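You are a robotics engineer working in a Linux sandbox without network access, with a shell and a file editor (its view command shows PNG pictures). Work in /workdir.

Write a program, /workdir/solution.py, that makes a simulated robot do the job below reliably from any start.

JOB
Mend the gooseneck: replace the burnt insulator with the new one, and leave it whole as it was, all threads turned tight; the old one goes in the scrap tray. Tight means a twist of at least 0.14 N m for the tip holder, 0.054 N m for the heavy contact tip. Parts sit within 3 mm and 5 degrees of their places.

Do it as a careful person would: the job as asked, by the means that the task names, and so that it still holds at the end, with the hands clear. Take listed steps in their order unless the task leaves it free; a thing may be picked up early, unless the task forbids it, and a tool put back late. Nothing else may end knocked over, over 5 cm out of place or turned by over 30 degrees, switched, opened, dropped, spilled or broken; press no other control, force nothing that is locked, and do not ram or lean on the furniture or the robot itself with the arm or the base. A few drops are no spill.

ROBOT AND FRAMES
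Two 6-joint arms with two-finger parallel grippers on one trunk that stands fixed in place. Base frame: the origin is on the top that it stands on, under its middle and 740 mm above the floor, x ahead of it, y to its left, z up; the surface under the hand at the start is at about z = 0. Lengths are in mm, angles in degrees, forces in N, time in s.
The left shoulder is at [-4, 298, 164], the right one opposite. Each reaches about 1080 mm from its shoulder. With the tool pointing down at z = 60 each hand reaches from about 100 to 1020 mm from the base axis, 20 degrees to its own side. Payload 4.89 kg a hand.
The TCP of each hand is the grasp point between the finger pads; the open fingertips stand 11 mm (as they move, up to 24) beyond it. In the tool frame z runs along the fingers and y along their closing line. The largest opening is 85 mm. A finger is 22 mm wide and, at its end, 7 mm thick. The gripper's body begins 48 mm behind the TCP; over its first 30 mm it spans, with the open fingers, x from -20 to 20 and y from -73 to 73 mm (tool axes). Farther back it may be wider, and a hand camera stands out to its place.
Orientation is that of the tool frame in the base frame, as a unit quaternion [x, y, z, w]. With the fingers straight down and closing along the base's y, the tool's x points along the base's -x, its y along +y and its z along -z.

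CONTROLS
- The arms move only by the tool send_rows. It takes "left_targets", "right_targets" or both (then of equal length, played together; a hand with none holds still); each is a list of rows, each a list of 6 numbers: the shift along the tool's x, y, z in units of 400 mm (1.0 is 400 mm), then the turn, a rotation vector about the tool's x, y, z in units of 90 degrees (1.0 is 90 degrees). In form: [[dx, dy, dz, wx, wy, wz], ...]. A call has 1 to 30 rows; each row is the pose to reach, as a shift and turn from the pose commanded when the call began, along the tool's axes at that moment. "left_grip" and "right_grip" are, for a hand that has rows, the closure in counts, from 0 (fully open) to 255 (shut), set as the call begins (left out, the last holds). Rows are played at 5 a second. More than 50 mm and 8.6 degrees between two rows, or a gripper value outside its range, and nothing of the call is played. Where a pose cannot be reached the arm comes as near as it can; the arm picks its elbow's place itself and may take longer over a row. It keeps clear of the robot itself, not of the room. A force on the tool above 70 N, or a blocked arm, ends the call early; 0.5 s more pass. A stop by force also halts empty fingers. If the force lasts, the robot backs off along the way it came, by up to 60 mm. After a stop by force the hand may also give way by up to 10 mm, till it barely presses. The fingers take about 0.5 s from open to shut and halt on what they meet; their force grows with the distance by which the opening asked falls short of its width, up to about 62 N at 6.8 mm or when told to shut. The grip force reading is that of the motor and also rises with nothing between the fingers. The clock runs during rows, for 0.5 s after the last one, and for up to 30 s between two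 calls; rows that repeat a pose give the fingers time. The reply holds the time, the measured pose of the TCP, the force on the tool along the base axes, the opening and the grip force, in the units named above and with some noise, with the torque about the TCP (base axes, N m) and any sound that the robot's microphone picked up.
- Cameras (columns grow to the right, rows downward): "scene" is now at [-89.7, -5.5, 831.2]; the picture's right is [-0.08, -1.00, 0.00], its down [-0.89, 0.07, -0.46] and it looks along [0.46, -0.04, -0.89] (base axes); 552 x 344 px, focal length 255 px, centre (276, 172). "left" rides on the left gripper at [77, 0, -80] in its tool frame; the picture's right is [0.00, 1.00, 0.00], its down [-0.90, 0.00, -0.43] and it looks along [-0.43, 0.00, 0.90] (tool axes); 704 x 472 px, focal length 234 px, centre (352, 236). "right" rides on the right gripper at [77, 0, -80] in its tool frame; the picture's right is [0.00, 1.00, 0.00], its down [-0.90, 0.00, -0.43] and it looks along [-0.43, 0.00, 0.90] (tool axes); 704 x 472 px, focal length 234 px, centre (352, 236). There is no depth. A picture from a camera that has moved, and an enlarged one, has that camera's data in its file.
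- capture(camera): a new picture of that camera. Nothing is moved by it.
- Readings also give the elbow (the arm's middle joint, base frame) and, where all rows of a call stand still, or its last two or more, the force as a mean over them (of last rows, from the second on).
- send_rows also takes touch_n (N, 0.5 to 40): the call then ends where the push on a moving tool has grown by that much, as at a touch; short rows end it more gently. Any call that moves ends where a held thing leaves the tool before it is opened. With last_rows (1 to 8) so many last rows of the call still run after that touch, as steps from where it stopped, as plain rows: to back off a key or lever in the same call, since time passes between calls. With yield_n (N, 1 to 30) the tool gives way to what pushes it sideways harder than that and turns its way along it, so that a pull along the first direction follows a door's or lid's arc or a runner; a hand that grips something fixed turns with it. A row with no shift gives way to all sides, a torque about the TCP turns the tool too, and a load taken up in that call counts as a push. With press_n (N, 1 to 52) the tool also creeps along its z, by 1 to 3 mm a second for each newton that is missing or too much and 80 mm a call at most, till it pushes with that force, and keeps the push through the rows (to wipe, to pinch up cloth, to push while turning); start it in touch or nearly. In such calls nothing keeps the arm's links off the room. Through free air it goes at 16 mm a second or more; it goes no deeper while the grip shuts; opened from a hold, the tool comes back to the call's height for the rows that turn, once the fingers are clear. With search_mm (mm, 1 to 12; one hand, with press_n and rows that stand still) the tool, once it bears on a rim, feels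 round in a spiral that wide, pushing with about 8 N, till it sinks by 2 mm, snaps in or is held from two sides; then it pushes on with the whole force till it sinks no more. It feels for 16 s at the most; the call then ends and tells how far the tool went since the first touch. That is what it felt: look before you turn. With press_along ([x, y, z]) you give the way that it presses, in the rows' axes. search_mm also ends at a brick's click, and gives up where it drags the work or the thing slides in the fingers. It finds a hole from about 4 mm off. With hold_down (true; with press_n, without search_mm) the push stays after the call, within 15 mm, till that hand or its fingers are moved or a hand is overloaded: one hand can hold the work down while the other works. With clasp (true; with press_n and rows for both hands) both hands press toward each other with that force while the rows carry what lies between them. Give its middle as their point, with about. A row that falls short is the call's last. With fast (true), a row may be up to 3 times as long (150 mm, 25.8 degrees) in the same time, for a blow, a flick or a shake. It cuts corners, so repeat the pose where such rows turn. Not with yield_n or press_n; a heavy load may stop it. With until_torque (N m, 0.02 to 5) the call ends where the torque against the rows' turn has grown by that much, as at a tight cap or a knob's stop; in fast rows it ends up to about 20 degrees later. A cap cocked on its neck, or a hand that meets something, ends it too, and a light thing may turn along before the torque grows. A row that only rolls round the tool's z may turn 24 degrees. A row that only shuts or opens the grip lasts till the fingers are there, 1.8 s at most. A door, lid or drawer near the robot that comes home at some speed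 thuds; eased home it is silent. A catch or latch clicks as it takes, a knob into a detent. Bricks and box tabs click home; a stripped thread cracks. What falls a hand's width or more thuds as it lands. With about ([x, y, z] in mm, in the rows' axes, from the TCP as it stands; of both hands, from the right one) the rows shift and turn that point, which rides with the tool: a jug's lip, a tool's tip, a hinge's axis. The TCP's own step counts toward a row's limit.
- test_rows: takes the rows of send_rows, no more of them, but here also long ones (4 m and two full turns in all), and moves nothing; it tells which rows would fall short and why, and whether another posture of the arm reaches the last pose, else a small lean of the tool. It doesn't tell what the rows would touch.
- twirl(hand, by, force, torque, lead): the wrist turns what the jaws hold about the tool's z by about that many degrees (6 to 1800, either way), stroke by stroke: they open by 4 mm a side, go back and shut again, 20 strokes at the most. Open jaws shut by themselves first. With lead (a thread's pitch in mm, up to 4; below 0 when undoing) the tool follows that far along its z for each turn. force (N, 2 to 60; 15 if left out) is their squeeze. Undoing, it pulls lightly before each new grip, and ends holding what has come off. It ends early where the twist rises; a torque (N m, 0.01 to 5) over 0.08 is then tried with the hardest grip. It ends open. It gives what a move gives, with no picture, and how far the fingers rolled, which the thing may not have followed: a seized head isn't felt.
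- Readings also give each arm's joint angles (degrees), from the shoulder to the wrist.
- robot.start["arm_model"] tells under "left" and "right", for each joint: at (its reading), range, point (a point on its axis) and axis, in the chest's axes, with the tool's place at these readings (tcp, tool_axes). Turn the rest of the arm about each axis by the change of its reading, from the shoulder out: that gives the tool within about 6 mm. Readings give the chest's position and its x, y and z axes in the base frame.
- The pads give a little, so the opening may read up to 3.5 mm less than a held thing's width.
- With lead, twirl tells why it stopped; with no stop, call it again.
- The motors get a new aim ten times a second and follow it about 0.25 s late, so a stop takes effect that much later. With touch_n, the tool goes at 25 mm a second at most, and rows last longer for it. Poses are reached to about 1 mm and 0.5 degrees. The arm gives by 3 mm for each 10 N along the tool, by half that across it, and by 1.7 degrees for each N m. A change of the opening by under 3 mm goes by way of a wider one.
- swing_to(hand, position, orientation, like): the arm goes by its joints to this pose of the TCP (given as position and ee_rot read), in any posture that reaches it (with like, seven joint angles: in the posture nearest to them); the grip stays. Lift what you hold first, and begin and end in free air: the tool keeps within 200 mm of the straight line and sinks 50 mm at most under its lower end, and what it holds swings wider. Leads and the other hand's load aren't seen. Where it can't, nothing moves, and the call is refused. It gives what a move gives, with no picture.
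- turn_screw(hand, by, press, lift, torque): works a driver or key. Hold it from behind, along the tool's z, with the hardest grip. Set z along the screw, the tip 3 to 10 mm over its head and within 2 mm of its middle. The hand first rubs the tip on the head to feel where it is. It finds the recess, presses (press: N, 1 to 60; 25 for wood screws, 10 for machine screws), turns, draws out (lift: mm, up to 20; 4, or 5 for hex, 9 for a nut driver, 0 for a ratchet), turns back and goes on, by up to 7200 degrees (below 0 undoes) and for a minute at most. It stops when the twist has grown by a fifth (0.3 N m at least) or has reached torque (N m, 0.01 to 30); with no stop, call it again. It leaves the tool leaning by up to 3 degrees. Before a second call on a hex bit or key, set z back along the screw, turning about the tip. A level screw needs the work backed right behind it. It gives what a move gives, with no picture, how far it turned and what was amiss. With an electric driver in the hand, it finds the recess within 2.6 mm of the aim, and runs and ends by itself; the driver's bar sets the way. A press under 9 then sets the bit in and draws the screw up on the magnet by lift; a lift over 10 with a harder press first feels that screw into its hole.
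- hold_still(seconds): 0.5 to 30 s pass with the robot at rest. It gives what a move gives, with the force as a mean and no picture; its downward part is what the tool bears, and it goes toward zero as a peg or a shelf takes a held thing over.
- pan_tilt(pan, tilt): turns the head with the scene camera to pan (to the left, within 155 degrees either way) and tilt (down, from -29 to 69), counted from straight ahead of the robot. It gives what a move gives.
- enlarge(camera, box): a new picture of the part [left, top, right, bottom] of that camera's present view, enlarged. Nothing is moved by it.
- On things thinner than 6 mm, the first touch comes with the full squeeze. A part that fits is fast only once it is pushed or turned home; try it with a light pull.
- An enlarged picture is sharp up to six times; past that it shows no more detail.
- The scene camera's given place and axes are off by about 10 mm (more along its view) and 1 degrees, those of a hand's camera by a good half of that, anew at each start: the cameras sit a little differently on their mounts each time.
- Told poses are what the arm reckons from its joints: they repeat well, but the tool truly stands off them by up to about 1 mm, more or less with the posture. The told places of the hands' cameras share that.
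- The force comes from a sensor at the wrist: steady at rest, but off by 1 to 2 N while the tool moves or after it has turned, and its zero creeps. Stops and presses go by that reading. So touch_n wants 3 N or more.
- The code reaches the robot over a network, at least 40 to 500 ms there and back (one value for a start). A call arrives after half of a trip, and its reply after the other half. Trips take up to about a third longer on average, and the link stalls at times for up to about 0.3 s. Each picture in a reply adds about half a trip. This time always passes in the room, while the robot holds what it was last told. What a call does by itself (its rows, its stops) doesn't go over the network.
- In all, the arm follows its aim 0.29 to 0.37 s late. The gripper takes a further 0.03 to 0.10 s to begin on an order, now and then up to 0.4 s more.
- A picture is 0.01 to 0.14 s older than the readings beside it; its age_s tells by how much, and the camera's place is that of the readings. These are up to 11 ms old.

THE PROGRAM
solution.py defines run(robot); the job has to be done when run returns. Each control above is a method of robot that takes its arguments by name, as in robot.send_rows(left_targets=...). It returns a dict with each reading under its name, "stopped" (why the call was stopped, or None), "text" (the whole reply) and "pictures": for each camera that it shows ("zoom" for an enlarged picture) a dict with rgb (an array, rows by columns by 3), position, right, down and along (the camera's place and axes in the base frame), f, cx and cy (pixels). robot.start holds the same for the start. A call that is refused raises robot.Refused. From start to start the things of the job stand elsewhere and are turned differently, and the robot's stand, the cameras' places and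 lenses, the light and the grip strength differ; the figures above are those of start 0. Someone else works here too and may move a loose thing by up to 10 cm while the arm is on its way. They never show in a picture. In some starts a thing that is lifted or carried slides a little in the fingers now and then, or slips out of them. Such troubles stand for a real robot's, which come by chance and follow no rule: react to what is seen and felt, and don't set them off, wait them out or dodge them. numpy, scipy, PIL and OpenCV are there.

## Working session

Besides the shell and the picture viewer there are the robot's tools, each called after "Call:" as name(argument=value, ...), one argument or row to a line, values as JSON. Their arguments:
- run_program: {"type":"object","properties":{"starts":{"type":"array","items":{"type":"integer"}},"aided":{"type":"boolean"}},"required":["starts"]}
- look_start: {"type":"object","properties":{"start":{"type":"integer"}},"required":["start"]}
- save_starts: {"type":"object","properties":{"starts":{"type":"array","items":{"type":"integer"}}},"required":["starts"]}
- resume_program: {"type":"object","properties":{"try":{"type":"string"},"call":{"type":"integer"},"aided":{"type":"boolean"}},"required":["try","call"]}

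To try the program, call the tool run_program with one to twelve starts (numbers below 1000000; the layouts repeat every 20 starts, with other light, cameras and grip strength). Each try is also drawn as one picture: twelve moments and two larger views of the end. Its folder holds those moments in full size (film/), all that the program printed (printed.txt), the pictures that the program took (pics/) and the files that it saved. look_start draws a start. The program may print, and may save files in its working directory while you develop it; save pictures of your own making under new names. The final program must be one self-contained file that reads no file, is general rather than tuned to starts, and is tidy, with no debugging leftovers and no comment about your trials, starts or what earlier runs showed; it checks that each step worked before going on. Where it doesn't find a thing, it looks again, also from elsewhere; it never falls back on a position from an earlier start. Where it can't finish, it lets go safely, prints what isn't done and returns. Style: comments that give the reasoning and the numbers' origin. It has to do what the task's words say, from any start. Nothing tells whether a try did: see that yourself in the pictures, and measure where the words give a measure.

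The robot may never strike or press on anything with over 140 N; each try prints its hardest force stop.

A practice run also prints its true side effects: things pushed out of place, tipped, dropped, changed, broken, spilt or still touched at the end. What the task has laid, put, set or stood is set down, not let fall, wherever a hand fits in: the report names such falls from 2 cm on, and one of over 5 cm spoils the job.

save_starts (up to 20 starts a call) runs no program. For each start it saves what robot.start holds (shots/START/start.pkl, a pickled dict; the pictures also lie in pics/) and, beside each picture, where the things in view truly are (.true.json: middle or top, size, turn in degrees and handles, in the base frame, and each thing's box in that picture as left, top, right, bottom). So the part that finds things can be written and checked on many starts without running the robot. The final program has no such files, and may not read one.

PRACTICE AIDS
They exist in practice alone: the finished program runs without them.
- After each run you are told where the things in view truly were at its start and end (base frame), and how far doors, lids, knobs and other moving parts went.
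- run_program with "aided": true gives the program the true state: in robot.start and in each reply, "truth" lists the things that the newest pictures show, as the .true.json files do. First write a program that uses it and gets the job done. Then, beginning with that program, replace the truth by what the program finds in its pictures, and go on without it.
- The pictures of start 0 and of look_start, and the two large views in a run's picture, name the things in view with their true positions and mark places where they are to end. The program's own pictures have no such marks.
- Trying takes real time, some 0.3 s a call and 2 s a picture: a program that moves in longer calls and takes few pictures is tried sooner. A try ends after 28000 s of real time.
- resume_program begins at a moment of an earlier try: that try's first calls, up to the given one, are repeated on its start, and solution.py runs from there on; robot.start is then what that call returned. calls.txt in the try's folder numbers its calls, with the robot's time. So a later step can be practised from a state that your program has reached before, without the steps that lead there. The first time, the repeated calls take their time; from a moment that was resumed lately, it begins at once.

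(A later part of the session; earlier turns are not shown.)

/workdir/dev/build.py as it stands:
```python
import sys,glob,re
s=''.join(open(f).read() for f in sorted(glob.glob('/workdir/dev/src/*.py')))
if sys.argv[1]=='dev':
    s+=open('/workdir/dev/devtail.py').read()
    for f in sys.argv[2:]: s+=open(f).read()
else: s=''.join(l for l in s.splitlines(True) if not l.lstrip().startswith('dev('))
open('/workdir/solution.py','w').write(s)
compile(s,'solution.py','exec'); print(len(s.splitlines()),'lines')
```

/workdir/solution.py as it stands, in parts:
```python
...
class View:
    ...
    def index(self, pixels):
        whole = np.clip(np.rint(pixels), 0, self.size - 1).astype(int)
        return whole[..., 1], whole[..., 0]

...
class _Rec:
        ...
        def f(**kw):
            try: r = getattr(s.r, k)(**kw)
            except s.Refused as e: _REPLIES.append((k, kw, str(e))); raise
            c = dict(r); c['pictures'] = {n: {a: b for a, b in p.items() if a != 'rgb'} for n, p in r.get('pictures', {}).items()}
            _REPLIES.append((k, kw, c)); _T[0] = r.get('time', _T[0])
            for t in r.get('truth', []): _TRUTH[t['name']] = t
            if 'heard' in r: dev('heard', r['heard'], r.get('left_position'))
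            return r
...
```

Call:
run_program(
  starts=[206,209],
  aided=true,
)

```text
start 206: the program ran to its end; ended at 651 s after 454 calls; force stops 0; side effects: none; picture: runs/032_start206/film.png
truly, at the start (base frame, mm): new insulator middle [306.0, -97.0, 24.0], turned 145.0 degrees; nozzle seat ring middle [300.0, -50.0, 101.0], turned -90.0 degrees; long nozzle middle [300.0, -50.0, 142.0], turned -90.0 degrees; burnt insulator middle [300.0, -50.0, 101.0], turned -90.0 degrees; neck scrap top [300.0, 90.0, 4.0], turned -90.0 degrees; leaflet middle [584.0, -94.0, 133.0], turned -101.0 degrees; knurled nut middle [500.0, 245.0, 8.0], turned -90.0 degrees; rubber spacer middle [445.0, 245.0, 6.0], turned -90.0 degrees; knurled nut middle [500.0, 300.0, 8.0], turned -90.0 degrees; rubber spacer middle [445.0, 300.0, 6.0], turned -90.0 degrees; knurled nut middle [500.0, 355.0, 8.0], turned -90.0 degrees; parts board middle [325.0, -200.0, 7.0], turned -90.0 degrees; rubber spacer middle [445.0, 355.0, 6.0], turned -90.0 degrees; scrap tray middle [300.0, 90.0, 13.0], turned -90.0 degrees; knurled nut middle [500.0, 410.0, 8.0], turned -90.0 degrees
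truly, at the end (base frame, mm): new insulator middle [300.0, -50.0, 101.0], turned 57.0 degrees; nozzle seat ring middle [300.0, -50.0, 101.0], turned -103.0 degrees; heavy contact tip middle [300.0, -50.0, 159.0], turned 25.0 degrees; long nozzle middle [301.0, -50.0, 142.0], turned -96.0 degrees; burnt insulator middle [300.0, 89.0, 20.0], turned -90.0 degrees; neck scrap top [300.0, 90.0, 4.0], turned -90.0 degrees; scrap tray middle [300.0, 90.0, 13.0], turned -90.0 degrees; parts board middle [325.0, -200.0, 7.0], turned -90.0 degrees; leaflet middle [584.0, -94.0, 133.0], turned -101.0 degrees
Setback: stopped in row 5 (left hand): the held thing left the tool; the commanded pose is now the measured one
The gooseneck is mended and the burnt insulator is in the scrap tray.

start 209: the program ran to its end; ended at 736 s after 440 calls; force stops 0; side effects: none; picture: runs/032_start209/film.png
truly, at the start (base frame, mm): new insulator middle [373.0, -135.0, 16.0], turned -157.0 degrees; nozzle seat ring middle [300.0, -150.0, 101.0], turned -90.0 degrees; heavy contact tip middle [300.0, -150.0, 159.0], turned -90.0 degrees; long nozzle middle [300.0, -150.0, 142.0], turned -90.0 degrees; burnt insulator middle [300.0, -150.0, 101.0], turned -90.0 degrees; neck scrap top [300.0, -10.0, 4.0], turned -90.0 degrees; leaflet middle [613.0, -173.0, 133.0], turned -94.0 degrees
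truly, at the end (base frame, mm): new insulator middle [300.0, -150.0, 101.0], turned -140.0 degrees; nozzle seat ring middle [299.0, -149.0, 101.0], turned -108.0 degrees; heavy contact tip middle [300.0, -150.0, 159.0], turned 20.0 degrees; long nozzle middle [300.0, -150.0, 142.0], turned -84.0 degrees; burnt insulator middle [300.0, -10.0, 20.0], turned -90.0 degrees; neck scrap top [300.0, -10.0, 4.0], turned -90.0 degrees; scrap tray middle [300.0, -10.0, 13.0], turned -90.0 degrees; parts board middle [325.0, -300.0, 7.0], turned -90.0 degrees; leaflet middle [613.0, -173.0, 133.0], turned -94.0 degrees
Setback: stopped in row 6 (left hand): the held thing left the tool; the commanded pose is now the measured one
The gooseneck is mended and the burnt insulator is in the scrap tray.
```

```bash
cd /workdir && python dev/build.py final && md5sum solution.py && python - <<'E'
import glob,cv2,numpy as np
ims=[]
for s,n in ((205,289),(206,284),(209,284)):
    calls=[l.split() for l in open(f'runs/031_start{s}/calls.txt')]
    e=[int(c[0]) for c in calls if c[3]=='enlarge']
    files=sorted(glob.glob(f'runs/031_start{s}/pics/*_zoom.png'),key=lambda f:int(f.split('/')[-1].split('_')[0]))
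    im=cv2.imread(files[e.index(n)])[:,130:574]; im=im.copy(); cv2.putText(im,str(s),(10,30),0,1,(0,255,255),2); ims.append(im)
cv2.imwrite('/tmp/m.png',np.hstack(ims))
E
grep -h "PRINT Setback" -B3 runs/032*/log.txt | cut -c1-200
```

```text
1706 lines
58f0b261deb5d22b36a18ba60b5b0641  solution.py
[276 377s] confirm tip holder 0.66 [0.18 0.13 0.  ]   T[280.0, -170.0, 30.0] 0
[278 380s] closed tip holder 17.60 [-0.52  0.29 -0.02] 58.12 [ 0.  0. -1.] 0.00 33.60 [-0.    0.   26.92]
[280 384s] heard thud [279.2, -170.0, 244.9]
[280 384s] PRINT Setback: stopped in row 5 (left hand): the held thing left the tool; the commanded pose is now the measured one
--
[54 85s] closed nozzle 28.00 [ 0.18 -0.24 -0.7 ] 54.69 [ 0.  0. -1.] 0.00 44.00 [-0.   0.  44.4]
[55 87s] heard pop [300.4, -150.1, 164.8]
[62 97s] heard thud [379.8, -270.1, 113.9]
[62 97s] PRINT Setback: stopped in row 6 (left hand): the held thing left the tool; the commanded pose is now the measured one
```

View /tmp/m.png

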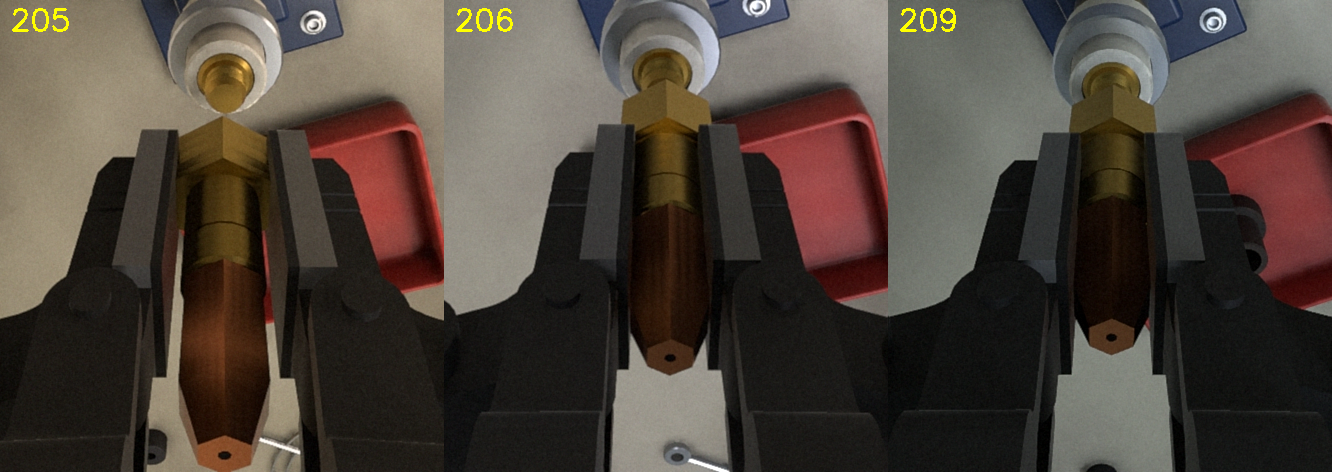

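Call:
run_program(
  starts=[212,213,214,215,216,217,218,219,48112,640319,77704,905566],
)

```text
start 212: the program ran to its end; ended at 848 s after 489 calls; force stops 0; side effects: none; picture: runs/033_start212/film.png
truly, at the start (base frame, mm): new insulator middle [264.0, -179.0, 13.0], turned -174.0 degrees; nozzle seat ring middle [300.0, -100.0, 101.0], turned -90.0 degrees; heavy contact tip middle [300.0, -100.0, 159.0], turned -90.0 degrees; long nozzle middle [300.0, -100.0, 142.0], turned -90.0 degrees; burnt insulator middle [300.0, -100.0, 101.0], turned -90.0 degrees; neck scrap top [300.0, 40.0, 4.0], turned -90.0 degrees; leaflet middle [607.0, -189.0, 133.0], turned -93.0 degrees
truly, at the end (base frame, mm): new insulator middle [300.0, -100.0, 101.0], turned -61.0 degrees; nozzle seat ring middle [300.0, -100.0, 101.0], turned -91.0 degrees; heavy contact tip middle [300.0, -100.0, 159.0], turned 22.0 degrees; long nozzle middle [301.0, -100.0, 142.0], turned -82.0 degrees; burnt insulator middle [300.0, 39.0, 20.0], turned -89.0 degrees; neck scrap top [300.0, 40.0, 4.0], turned -90.0 degrees; scrap tray middle [300.0, 40.0, 13.0], turned -90.0 degrees; parts board middle [222.0, -281.0, 7.0], turned -88.0 degrees; leaflet middle [607.0, -189.0, 133.0], turned -93.0 degrees
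The gooseneck is mended and the burnt insulator is in the scrap tray.

start 213: the program ran to its end; ended at 851 s after 474 calls; force stops 0; side effects: none; picture: runs/033_start213/film.png
truly, at the start (base frame, mm): new insulator middle [355.0, -21.0, 16.0], turned 103.0 degrees; nozzle seat ring middle [300.0, -50.0, 101.0], turned -90.0 degrees; heavy contact tip middle [300.0, -50.0, 159.0], turned -90.0 degrees; long nozzle middle [300.0, -50.0, 142.0], turned -90.0 degrees; burnt insulator middle [300.0, -50.0, 101.0], turned -90.0 degrees; neck scrap top [300.0, 90.0, 4.0], turned -90.0 degrees; knurled nut middle [500.0, 245.0, 8.0], turned -90.0 degrees; knurled nut middle [500.0, 300.0, 8.0], turned -90.0 degrees; rubber spacer middle [445.0, 245.0, 6.0], turned -90.0 degrees; rubber spacer middle [445.0, 300.0, 6.0], turned -90.0 degrees; knurled nut middle [500.0, 355.0, 8.0], turned -90.0 degrees; leaflet middle [562.0, -33.0, 133.0], turned -80.0 degrees; rubber spacer middle [445.0, 355.0, 6.0], turned -90.0 degrees
truly, at the end (base frame, mm): new insulator middle [300.0, -50.0, 101.0], turned 118.0 degrees; nozzle seat ring middle [301.0, -50.0, 101.0], turned -100.0 degrees; heavy contact tip middle [300.0, -50.0, 159.0], turned 27.0 degrees; long nozzle middle [300.0, -50.0, 142.0], turned -89.0 degrees; burnt insulator middle [301.0, 90.0, 20.0], turned -90.0 degrees; neck scrap top [300.0, 90.0, 4.0], turned -90.0 degrees; scrap tray middle [300.0, 90.0, 13.0], turned -90.0 degrees; leaflet middle [562.0, -33.0, 133.0], turned -80.0 degrees; parts board middle [325.0, -200.0, 7.0], turned -90.0 degrees
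Setback: the tip holder does not go on
The gooseneck is mended and the burnt insulator is in the scrap tray.

start 214: the program ran to its end; ended at 568 s after 407 calls; force stops 0; side effects: none; picture: runs/033_start214/film.png
truly, at the start (base frame, mm): new insulator middle [207.0, -143.0, 16.0], turned -32.0 degrees; nozzle seat ring middle [300.0, -50.0, 101.0], turned -90.0 degrees; heavy contact tip middle [300.0, -50.0, 159.0], turned -90.0 degrees; long nozzle middle [300.0, -50.0, 142.0], turned -90.0 degrees; burnt insulator middle [300.0, -50.0, 101.0], turned -90.0 degrees; neck scrap top [300.0, 90.0, 4.0], turned -90.0 degrees; leaflet middle [615.0, -120.0, 133.0], turned -93.0 degrees; knurled nut middle [500.0, 245.0, 8.0], turned -90.0 degrees; rubber spacer middle [445.0, 245.0, 6.0], turned -90.0 degrees; scrap tray middle [300.0, 90.0, 13.0], turned -90.0 degrees; knurled nut middle [500.0, 300.0, 8.0], turned -90.0 degrees; rubber spacer middle [445.0, 300.0, 6.0], turned -90.0 degrees
truly, at the end (base frame, mm): new insulator middle [300.0, -50.0, 101.0], turned -14.0 degrees; nozzle seat ring middle [300.0, -50.0, 101.0], turned -99.0 degrees; heavy contact tip middle [300.0, -50.0, 159.0], turned 24.0 degrees; long nozzle middle [300.0, -50.0, 142.0], turned -88.0 degrees; burnt insulator middle [301.0, 90.0, 20.0], turned -90.0 degrees; neck scrap top [300.0, 90.0, 4.0], turned -90.0 degrees; scrap tray middle [300.0, 90.0, 13.0], turned -90.0 degrees; parts board middle [325.0, -200.0, 7.0], turned -90.0 degrees; leaflet middle [615.0, -120.0, 133.0], turned -93.0 degrees
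The gooseneck is mended and the burnt insulator is in the scrap tray.

start 215: the program ran to its end; ended at 583 s after 407 calls; force stops 0; side effects: none; picture: runs/033_start215/film.png
truly, at the start (base frame, mm): new insulator middle [154.0, -161.0, 16.0], turned -168.0 degrees; nozzle seat ring middle [250.0, -50.0, 101.0], turned -90.0 degrees; heavy contact tip middle [250.0, -50.0, 159.0], turned -90.0 degrees; long nozzle middle [250.0, -50.0, 142.0], turned -90.0 degrees; neck scrap top [250.0, 90.0, 4.0], turned -90.0 degrees; leaflet middle [514.0, -123.0, 133.0], turned -85.0 degrees; parts board middle [275.0, -200.0, 7.0], turned -90.0 degrees
truly, at the end (base frame, mm): new insulator middle [250.0, -50.0, 101.0], turned -158.0 degrees; nozzle seat ring middle [250.0, -49.0, 101.0], turned -104.0 degrees; heavy contact tip middle [250.0, -50.0, 159.0], turned 21.0 degrees; long nozzle middle [250.0, -50.0, 142.0], turned -92.0 degrees; burnt insulator middle [251.0, 90.0, 20.0], turned -90.0 degrees; neck scrap top [250.0, 90.0, 4.0], turned -90.0 degrees; scrap tray middle [250.0, 90.0, 13.0], turned -90.0 degrees; parts board middle [275.0, -200.0, 7.0], turned -90.0 degrees; leaflet middle [514.0, -123.0, 133.0], turned -85.0 degrees
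The gooseneck is mended and the burnt insulator is in the scrap tray.

start 216: the program ran to its end; ended at 652 s after 419 calls; force stops 0; side effects: none; picture: runs/033_start216/film.png
truly, at the start (base frame, mm): new insulator middle [178.0, -62.0, 16.0], turned -34.0 degrees; nozzle seat ring middle [250.0, -100.0, 101.0], turned -90.0 degrees; heavy contact tip middle [250.0, -100.0, 159.0], turned -90.0 degrees; long nozzle middle [250.0, -100.0, 142.0], turned -90.0 degrees; neck scrap top [250.0, 40.0, 4.0], turned -90.0 degrees; leaflet middle [535.0, -86.0, 133.0], turned -84.0 degrees
truly, at the end (base frame, mm): new insulator middle [250.0, -100.0, 101.0], turned -43.0 degrees; nozzle seat ring middle [250.0, -100.0, 101.0], turned -97.0 degrees; heavy contact tip middle [250.0, -100.0, 159.0], turned 19.0 degrees; long nozzle middle [250.0, -100.0, 142.0], turned -76.0 degrees; burnt insulator middle [250.0, 39.0, 20.0], turned -79.0 degrees; neck scrap top [250.0, 40.0, 4.0], turned -90.0 degrees; scrap tray middle [250.0, 40.0, 13.0], turned -90.0 degrees; parts board middle [275.0, -250.0, 7.0], turned -90.0 degrees; leaflet middle [535.0, -86.0, 133.0], turned -84.0 degrees
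The gooseneck is mended and the burnt insulator is in the scrap tray.

start 217: the program ran to its end; ended at 783 s after 415 calls; force stops 0; side effects: none; picture: runs/033_start217/film.png
truly, at the start (base frame, mm): new insulator middle [278.0, -139.0, 24.0], turned 51.0 degrees; nozzle seat ring middle [250.0, -100.0, 101.0], turned -90.0 degrees; long nozzle middle [250.0, -100.0, 142.0], turned -90.0 degrees; burnt insulator middle [250.0, -100.0, 101.0], turned -90.0 degrees; neck scrap top [250.0, 40.0, 4.0], turned -90.0 degrees; leaflet middle [526.0, -95.0, 133.0], turned -100.0 degrees; knurled nut middle [450.0, 195.0, 8.0], turned -90.0 degrees; rubber spacer middle [395.0, 195.0, 6.0], turned -90.0 degrees; knurled nut middle [450.0, 250.0, 8.0], turned -90.0 degrees; rubber spacer middle [395.0, 250.0, 6.0], turned -90.0 degrees
truly, at the end (base frame, mm): new insulator middle [250.0, -100.0, 101.0], turned 71.0 degrees; nozzle seat ring middle [250.0, -101.0, 101.0], turned -96.0 degrees; heavy contact tip middle [250.0, -100.0, 159.0], turned 15.0 degrees; long nozzle middle [251.0, -100.0, 142.0], turned -75.0 degrees; burnt insulator middle [251.0, 40.0, 20.0], turned -79.0 degrees; neck scrap top [250.0, 40.0, 4.0], turned -90.0 degrees; scrap tray middle [250.0, 40.0, 13.0], turned -90.0 degrees; parts board middle [275.0, -250.0, 7.0], turned -90.0 degrees; leaflet middle [526.0, -95.0, 133.0], turned -100.0 degrees
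The gooseneck is mended and the burnt insulator is in the scrap tray.

start 218: the program ran to its end; ended at 569 s after 412 calls; force stops 0; side effects: none; picture: runs/033_start218/film.png
truly, at the start (base frame, mm): new insulator middle [176.0, -144.0, 16.0], turned 68.0 degrees; nozzle seat ring middle [250.0, -100.0, 101.0], turned -90.0 degrees; long nozzle middle [250.0, -100.0, 142.0], turned -90.0 degrees; burnt insulator middle [250.0, -100.0, 101.0], turned -90.0 degrees; neck scrap top [250.0, 40.0, 4.0], turned -90.0 degrees; leaflet middle [541.0, -75.0, 133.0], turned -81.0 degrees; knurled nut middle [450.0, 195.0, 8.0], turned -90.0 degrees; rubber spacer middle [395.0, 195.0, 6.0], turned -90.0 degrees; knurled nut middle [450.0, 250.0, 8.0], turned -90.0 degrees
truly, at the end (base frame, mm): new insulator middle [250.0, -100.0, 101.0], turned 72.0 degrees; nozzle seat ring middle [250.0, -99.0, 101.0], turned -95.0 degrees; heavy contact tip middle [250.0, -100.0, 159.0], turned 18.0 degrees; long nozzle middle [250.0, -100.0, 142.0], turned -76.0 degrees; burnt insulator middle [252.0, 39.0, 20.0], turned -79.0 degrees; neck scrap top [250.0, 40.0, 4.0], turned -90.0 degrees; scrap tray middle [250.0, 40.0, 13.0], turned -90.0 degrees; parts board middle [275.0, -250.0, 7.0], turned -90.0 degrees; leaflet middle [541.0, -75.0, 133.0], turned -81.0 degrees
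The gooseneck is mended and the burnt insulator is in the scrap tray.

start 219: the program ran to its end; ended at 773 s after 563 calls; force stops 0; side effects: none; picture: runs/033_start219/film.png
truly, at the start (base frame, mm): new insulator middle [331.0, -174.0, 13.0], turned 70.0 degrees; nozzle seat ring middle [250.0, -100.0, 101.0], turned -90.0 degrees; long nozzle middle [250.0, -100.0, 142.0], turned -90.0 degrees; burnt insulator middle [250.0, -100.0, 101.0], turned -90.0 degrees; neck scrap top [250.0, 40.0, 4.0], turned -90.0 degrees; leaflet middle [545.0, -181.0, 133.0], turned -92.0 degrees; knurled nut middle [450.0, 195.0, 8.0], turned -90.0 degrees; rubber spacer middle [395.0, 195.0, 6.0], turned -90.0 degrees
truly, at the end (base frame, mm): new insulator middle [250.0, -100.0, 101.0], turned 128.0 degrees; nozzle seat ring middle [250.0, -100.0, 101.0], turned -108.0 degrees; heavy contact tip middle [250.0, -100.0, 159.0], turned -163.0 degrees; long nozzle middle [250.0, -100.0, 142.0], turned -75.0 degrees; burnt insulator middle [251.0, 41.0, 20.0], turned -79.0 degrees; neck scrap top [250.0, 40.0, 4.0], turned -90.0 degrees; scrap tray middle [250.0, 40.0, 13.0], turned -90.0 degrees; parts board middle [275.0, -250.0, 7.0], turned -90.0 degrees; leaflet middle [545.0, -181.0, 133.0], turned -92.0 degrees
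Setback: the tip holder has slipped out of the fingers
Setback: the seat ring has slipped out of the fingers
The gooseneck is mended and the burnt insulator is in the scrap tray.

start 48112: the program ran to its end; ended at 630 s after 488 calls; force stops 0; side effects: none; picture: runs/033_start48112/film.png
truly, at the start (base frame, mm): new insulator middle [264.0, -179.0, 13.0], turned -174.0 degrees; nozzle seat ring middle [300.0, -100.0, 101.0], turned -90.0 degrees; heavy contact tip middle [300.0, -100.0, 159.0], turned -90.0 degrees; long nozzle middle [300.0, -100.0, 142.0], turned -90.0 degrees; burnt insulator middle [300.0, -100.0, 101.0], turned -90.0 degrees; neck scrap top [300.0, 40.0, 4.0], turned -90.0 degrees; leaflet middle [607.0, -190.0, 133.0], turned -93.0 degrees; knurled nut middle [500.0, 195.0, 8.0], turned -90.0 degrees; rubber spacer middle [445.0, 195.0, 6.0], turned -90.0 degrees; scrap tray middle [300.0, 40.0, 13.0], turned -90.0 degrees; knurled nut middle [500.0, 250.0, 8.0], turned -90.0 degrees; rubber spacer middle [445.0, 250.0, 6.0], turned -90.0 degrees; knurled nut middle [500.0, 305.0, 8.0], turned -90.0 degrees
truly, at the end (base frame, mm): new insulator middle [300.0, -100.0, 101.0], turned -28.0 degrees; nozzle seat ring middle [300.0, -100.0, 101.0], turned -92.0 degrees; heavy contact tip middle [300.0, -100.0, 159.0], turned 21.0 degrees; long nozzle middle [301.0, -100.0, 142.0], turned -80.0 degrees; burnt insulator middle [301.0, 39.0, 20.0], turned -90.0 degrees; neck scrap top [300.0, 40.0, 4.0], turned -90.0 degrees; scrap tray middle [300.0, 40.0, 13.0], turned -90.0 degrees; parts board middle [222.0, -281.0, 7.0], turned -88.0 degrees; leaflet middle [607.0, -190.0, 133.0], turned -93.0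 degrees
The gooseneck is mended and the burnt insulator is in the scrap tray.

start 640319: the program ran to its end; ended at 737 s after 532 calls; force stops 0; side effects: none; picture: runs/033_start640319/film.png
truly, at the start (base frame, mm): new insulator middle [331.0, -174.0, 13.0], turned 70.0 degrees; nozzle seat ring middle [250.0, -100.0, 101.0], turned -90.0 degrees; long nozzle middle [250.0, -100.0, 142.0], turned -90.0 degrees; burnt insulator middle [250.0, -100.0, 101.0], turned -90.0 degrees; neck scrap top [250.0, 40.0, 4.0], turned -90.0 degrees; leaflet middle [545.0, -181.0, 133.0], turned -92.0 degrees; knurled nut middle [450.0, 195.0, 8.0], turned -90.0 degrees; rubber spacer middle [395.0, 195.0, 6.0], turned -90.0 degrees; knurled nut middle [450.0, 250.0, 8.0], turned -90.0 degrees
truly, at the end (base frame, mm): new insulator middle [250.0, -100.0, 101.0], turned -4.0 degrees; nozzle seat ring middle [249.0, -100.0, 101.0], turned -95.0 degrees; heavy contact tip middle [250.0, -100.0, 159.0], turned -163.0 degrees; long nozzle middle [250.0, -100.0, 142.0], turned -75.0 degrees; burnt insulator middle [250.0, 40.0, 20.0], turned -80.0 degrees; neck scrap top [250.0, 40.0, 4.0], turned -90.0 degrees; scrap tray middle [250.0, 40.0, 13.0], turned -90.0 degrees; parts board middle [275.0, -250.0, 7.0], turned -90.0 degrees; leaflet middle [545.0, -181.0, 133.0], turned -92.0 degrees
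The gooseneck is mended and the burnt insulator is in the scrap tray.

start 77704: the program ran to its end; ended at 839 s after 493 calls; force stops 0; side effects: none; picture: runs/033_start77704/film.png
truly, at the start (base frame, mm): new insulator middle [147.0, -195.0, 16.0], turned -27.0 degrees; long nozzle middle [250.0, -150.0, 142.0], turned -90.0 degrees; neck scrap top [250.0, -10.0, 4.0], turned -90.0 degrees; leaflet middle [502.0, -114.0, 133.0], turned -90.0 degrees; knurled nut middle [450.0, 145.0, 8.0], turned -90.0 degrees; rubber spacer middle [395.0, 145.0, 6.0], turned -90.0 degrees; knurled nut middle [450.0, 200.0, 8.0], turned -90.0 degrees
truly, at the end (base frame, mm): new insulator middle [250.0, -150.0, 101.0], turned -24.0 degrees; nozzle seat ring middle [250.0, -150.0, 101.0], turned -95.0 degrees; heavy contact tip middle [250.0, -150.0, 159.0], turned 16.0 degrees; long nozzle middle [251.0, -150.0, 142.0], turned -78.0 degrees; burnt insulator middle [251.0, -12.0, 20.0], turned -79.0 degrees; neck scrap top [250.0, -10.0, 4.0], turned -90.0 degrees; leaflet middle [502.0, -114.0, 133.0], turned -90.0 degrees; scrap tray middle [250.0, -10.0, 13.0], turned -90.0 degrees; parts board middle [275.0, -300.0, 7.0], turned -90.0 degrees
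Setback: stopped in row 5 (left hand): the held thing left the tool; the commanded pose is now the measured one
Setback: the seat ring is not where it was
The gooseneck is mended and the burnt insulator is in the scrap tray.

start 905566: the program ran to its end; ended at 712 s after 478 calls; force stops 0; side effects: none; picture: runs/033_start905566/film.png
truly, at the start (base frame, mm): new insulator middle [306.0, -97.0, 24.0], turned 145.0 degrees; nozzle seat ring middle [300.0, -50.0, 101.0], turned -90.0 degrees; heavy contact tip middle [300.0, -50.0, 159.0], turned -90.0 degrees; long nozzle middle [300.0, -50.0, 142.0], turned -90.0 degrees; burnt insulator middle [300.0, -50.0, 101.0], turned -90.0 degrees; neck scrap top [300.0, 90.0, 4.0], turned -90.0 degrees; leaflet middle [584.0, -94.0, 133.0], turned -101.0 degrees; knurled nut middle [500.0, 245.0, 8.0], turned -90.0 degrees; rubber spacer middle [445.0, 245.0, 6.0], turned -90.0 degrees; scrap tray middle [300.0, 90.0, 13.0], turned -90.0 degrees
truly, at the end (base frame, mm): new insulator middle [300.0, -50.0, 101.0], turned 58.0 degrees; nozzle seat ring middle [300.0, -50.0, 101.0], turned -104.0 degrees; heavy contact tip middle [300.0, -50.0, 159.0], turned 26.0 degrees; long nozzle middle [301.0, -50.0, 142.0], turned -84.0 degrees; burnt insulator middle [299.0, 90.0, 20.0], turned -90.0 degrees; neck scrap top [300.0, 90.0, 4.0], turned -90.0 degrees; scrap tray middle [300.0, 90.0, 13.0], turned -90.0 degrees; parts board middle [325.0, -200.0, 7.0], turned -90.0 degrees; leaflet middle [584.0, -94.0, 133.0], turned -101.0 degrees
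Setback: stopped in row 8 (left hand): the held thing left the tool; the commanded pose is now the measured one
Setback: the nozzle has slipped out of the fingers
The gooseneck is mended and the burnt insulator is in the scrap tray.
```

```bash
cd /workdir && md5sum solution.py runs/033_start212/solution.py runs/031_start200/solution.py && python - <<'E'
import glob,cv2,numpy as np
tiles=[]
for d in sorted(glob.glob('runs/031_*')+glob.glob('runs/033_*')):
    files=sorted(glob.glob(d+'/pics/*_zoom.png'),key=lambda f:int(f.split('/')[-1].split('_')[0]))
    t=np.hstack([cv2.resize(cv2.imread(files[k])[:,232:472],(120,236),interpolation=cv2.INTER_AREA) for k in (-8,-3)])
    cv2.putText(t,d.split('start')[1],(4,18),0,0.6,(0,255,255),2); tiles.append(t)
cv2.imwrite('/tmp/m.png',np.vstack([np.hstack(tiles[i:i+6]) for i in range(0,24,6)]))
E
grep -c Setback runs/031_*/printed.txt runs/033_*/printed.txt | grep -v ":0"
```

```text
58f0b261deb5d22b36a18ba60b5b0641  solution.py
58f0b261deb5d22b36a18ba60b5b0641  runs/033_start212/solution.py
58f0b261deb5d22b36a18ba60b5b0641  runs/031_start200/solution.py
runs/031_start201/printed.txt:1
runs/031_start202/printed.txt:1
runs/031_start206/printed.txt:1
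runs/031_start207/printed.txt:3
runs/031_start209/printed.txt:1
runs/033_start213/printed.txt:1
runs/033_start219/printed.txt:2
runs/033_start77704/printed.txt:2
runs/033_start905566/printed.txt:2
```

View /tmp/m.png

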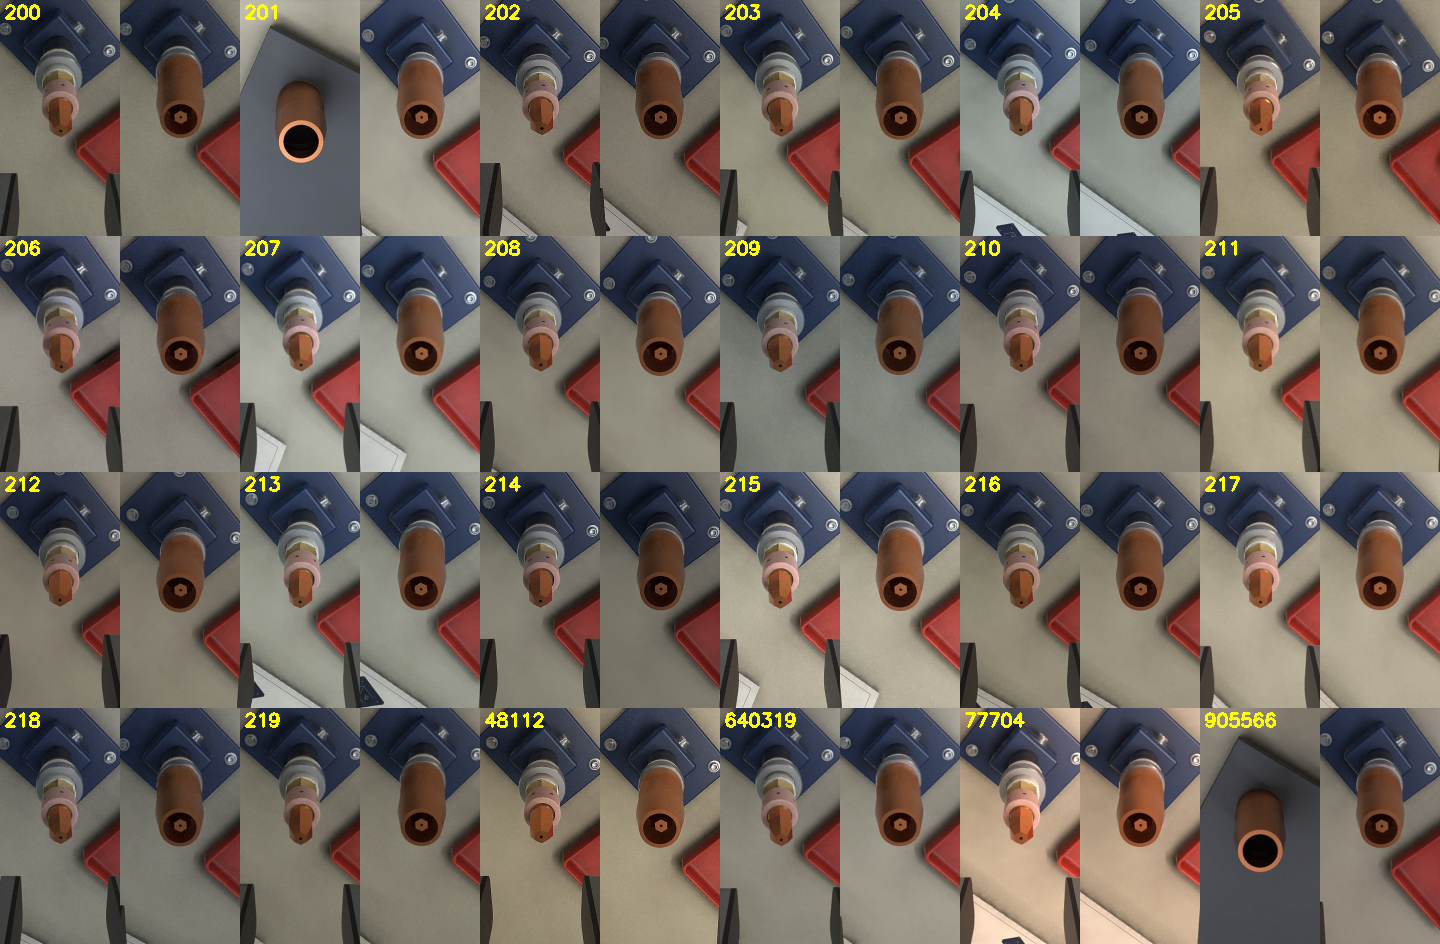

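```bash
cd /workdir && python - <<'E'
import glob,cv2,numpy as np
rows=[]
for d in ('runs/031_start201','runs/033_start905566'):
    files=sorted(glob.glob(d+'/pics/*_zoom.png'),key=lambda f:int(f.split('/')[-1].split('_')[0]))
    T=[cv2.resize(cv2.imread(f)[:,152:552],(150,177),interpolation=cv2.INTER_AREA) for f in files[-24:-4]]
    cv2.putText(T[0],d.split('start')[1],(4,18),0,0.6,(0,255,255),2)
    rows+=[np.hstack(T[:10]),np.hstack(T[10:])]
cv2.imwrite('/tmp/m.png',np.vstack(rows))
E
```

```text
(no output)
```

View /tmp/m.png

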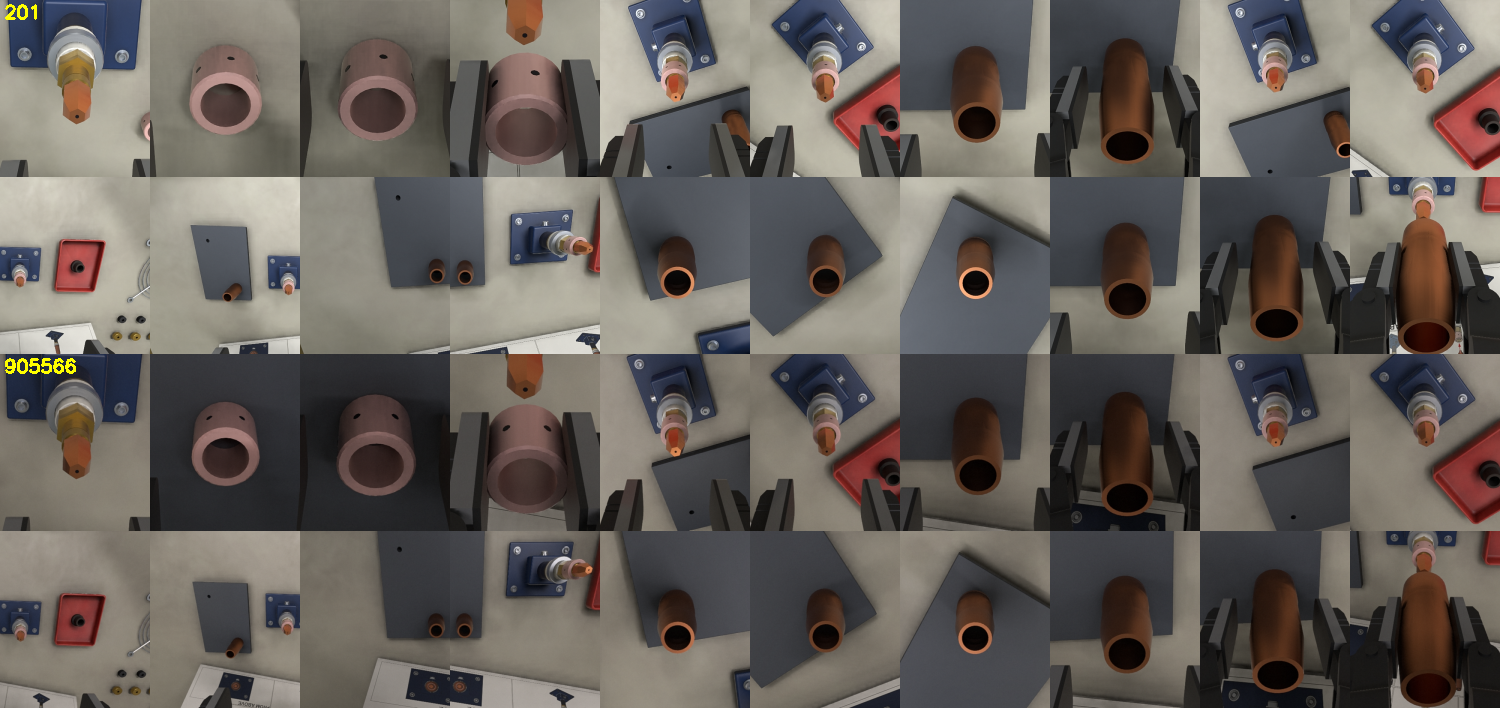

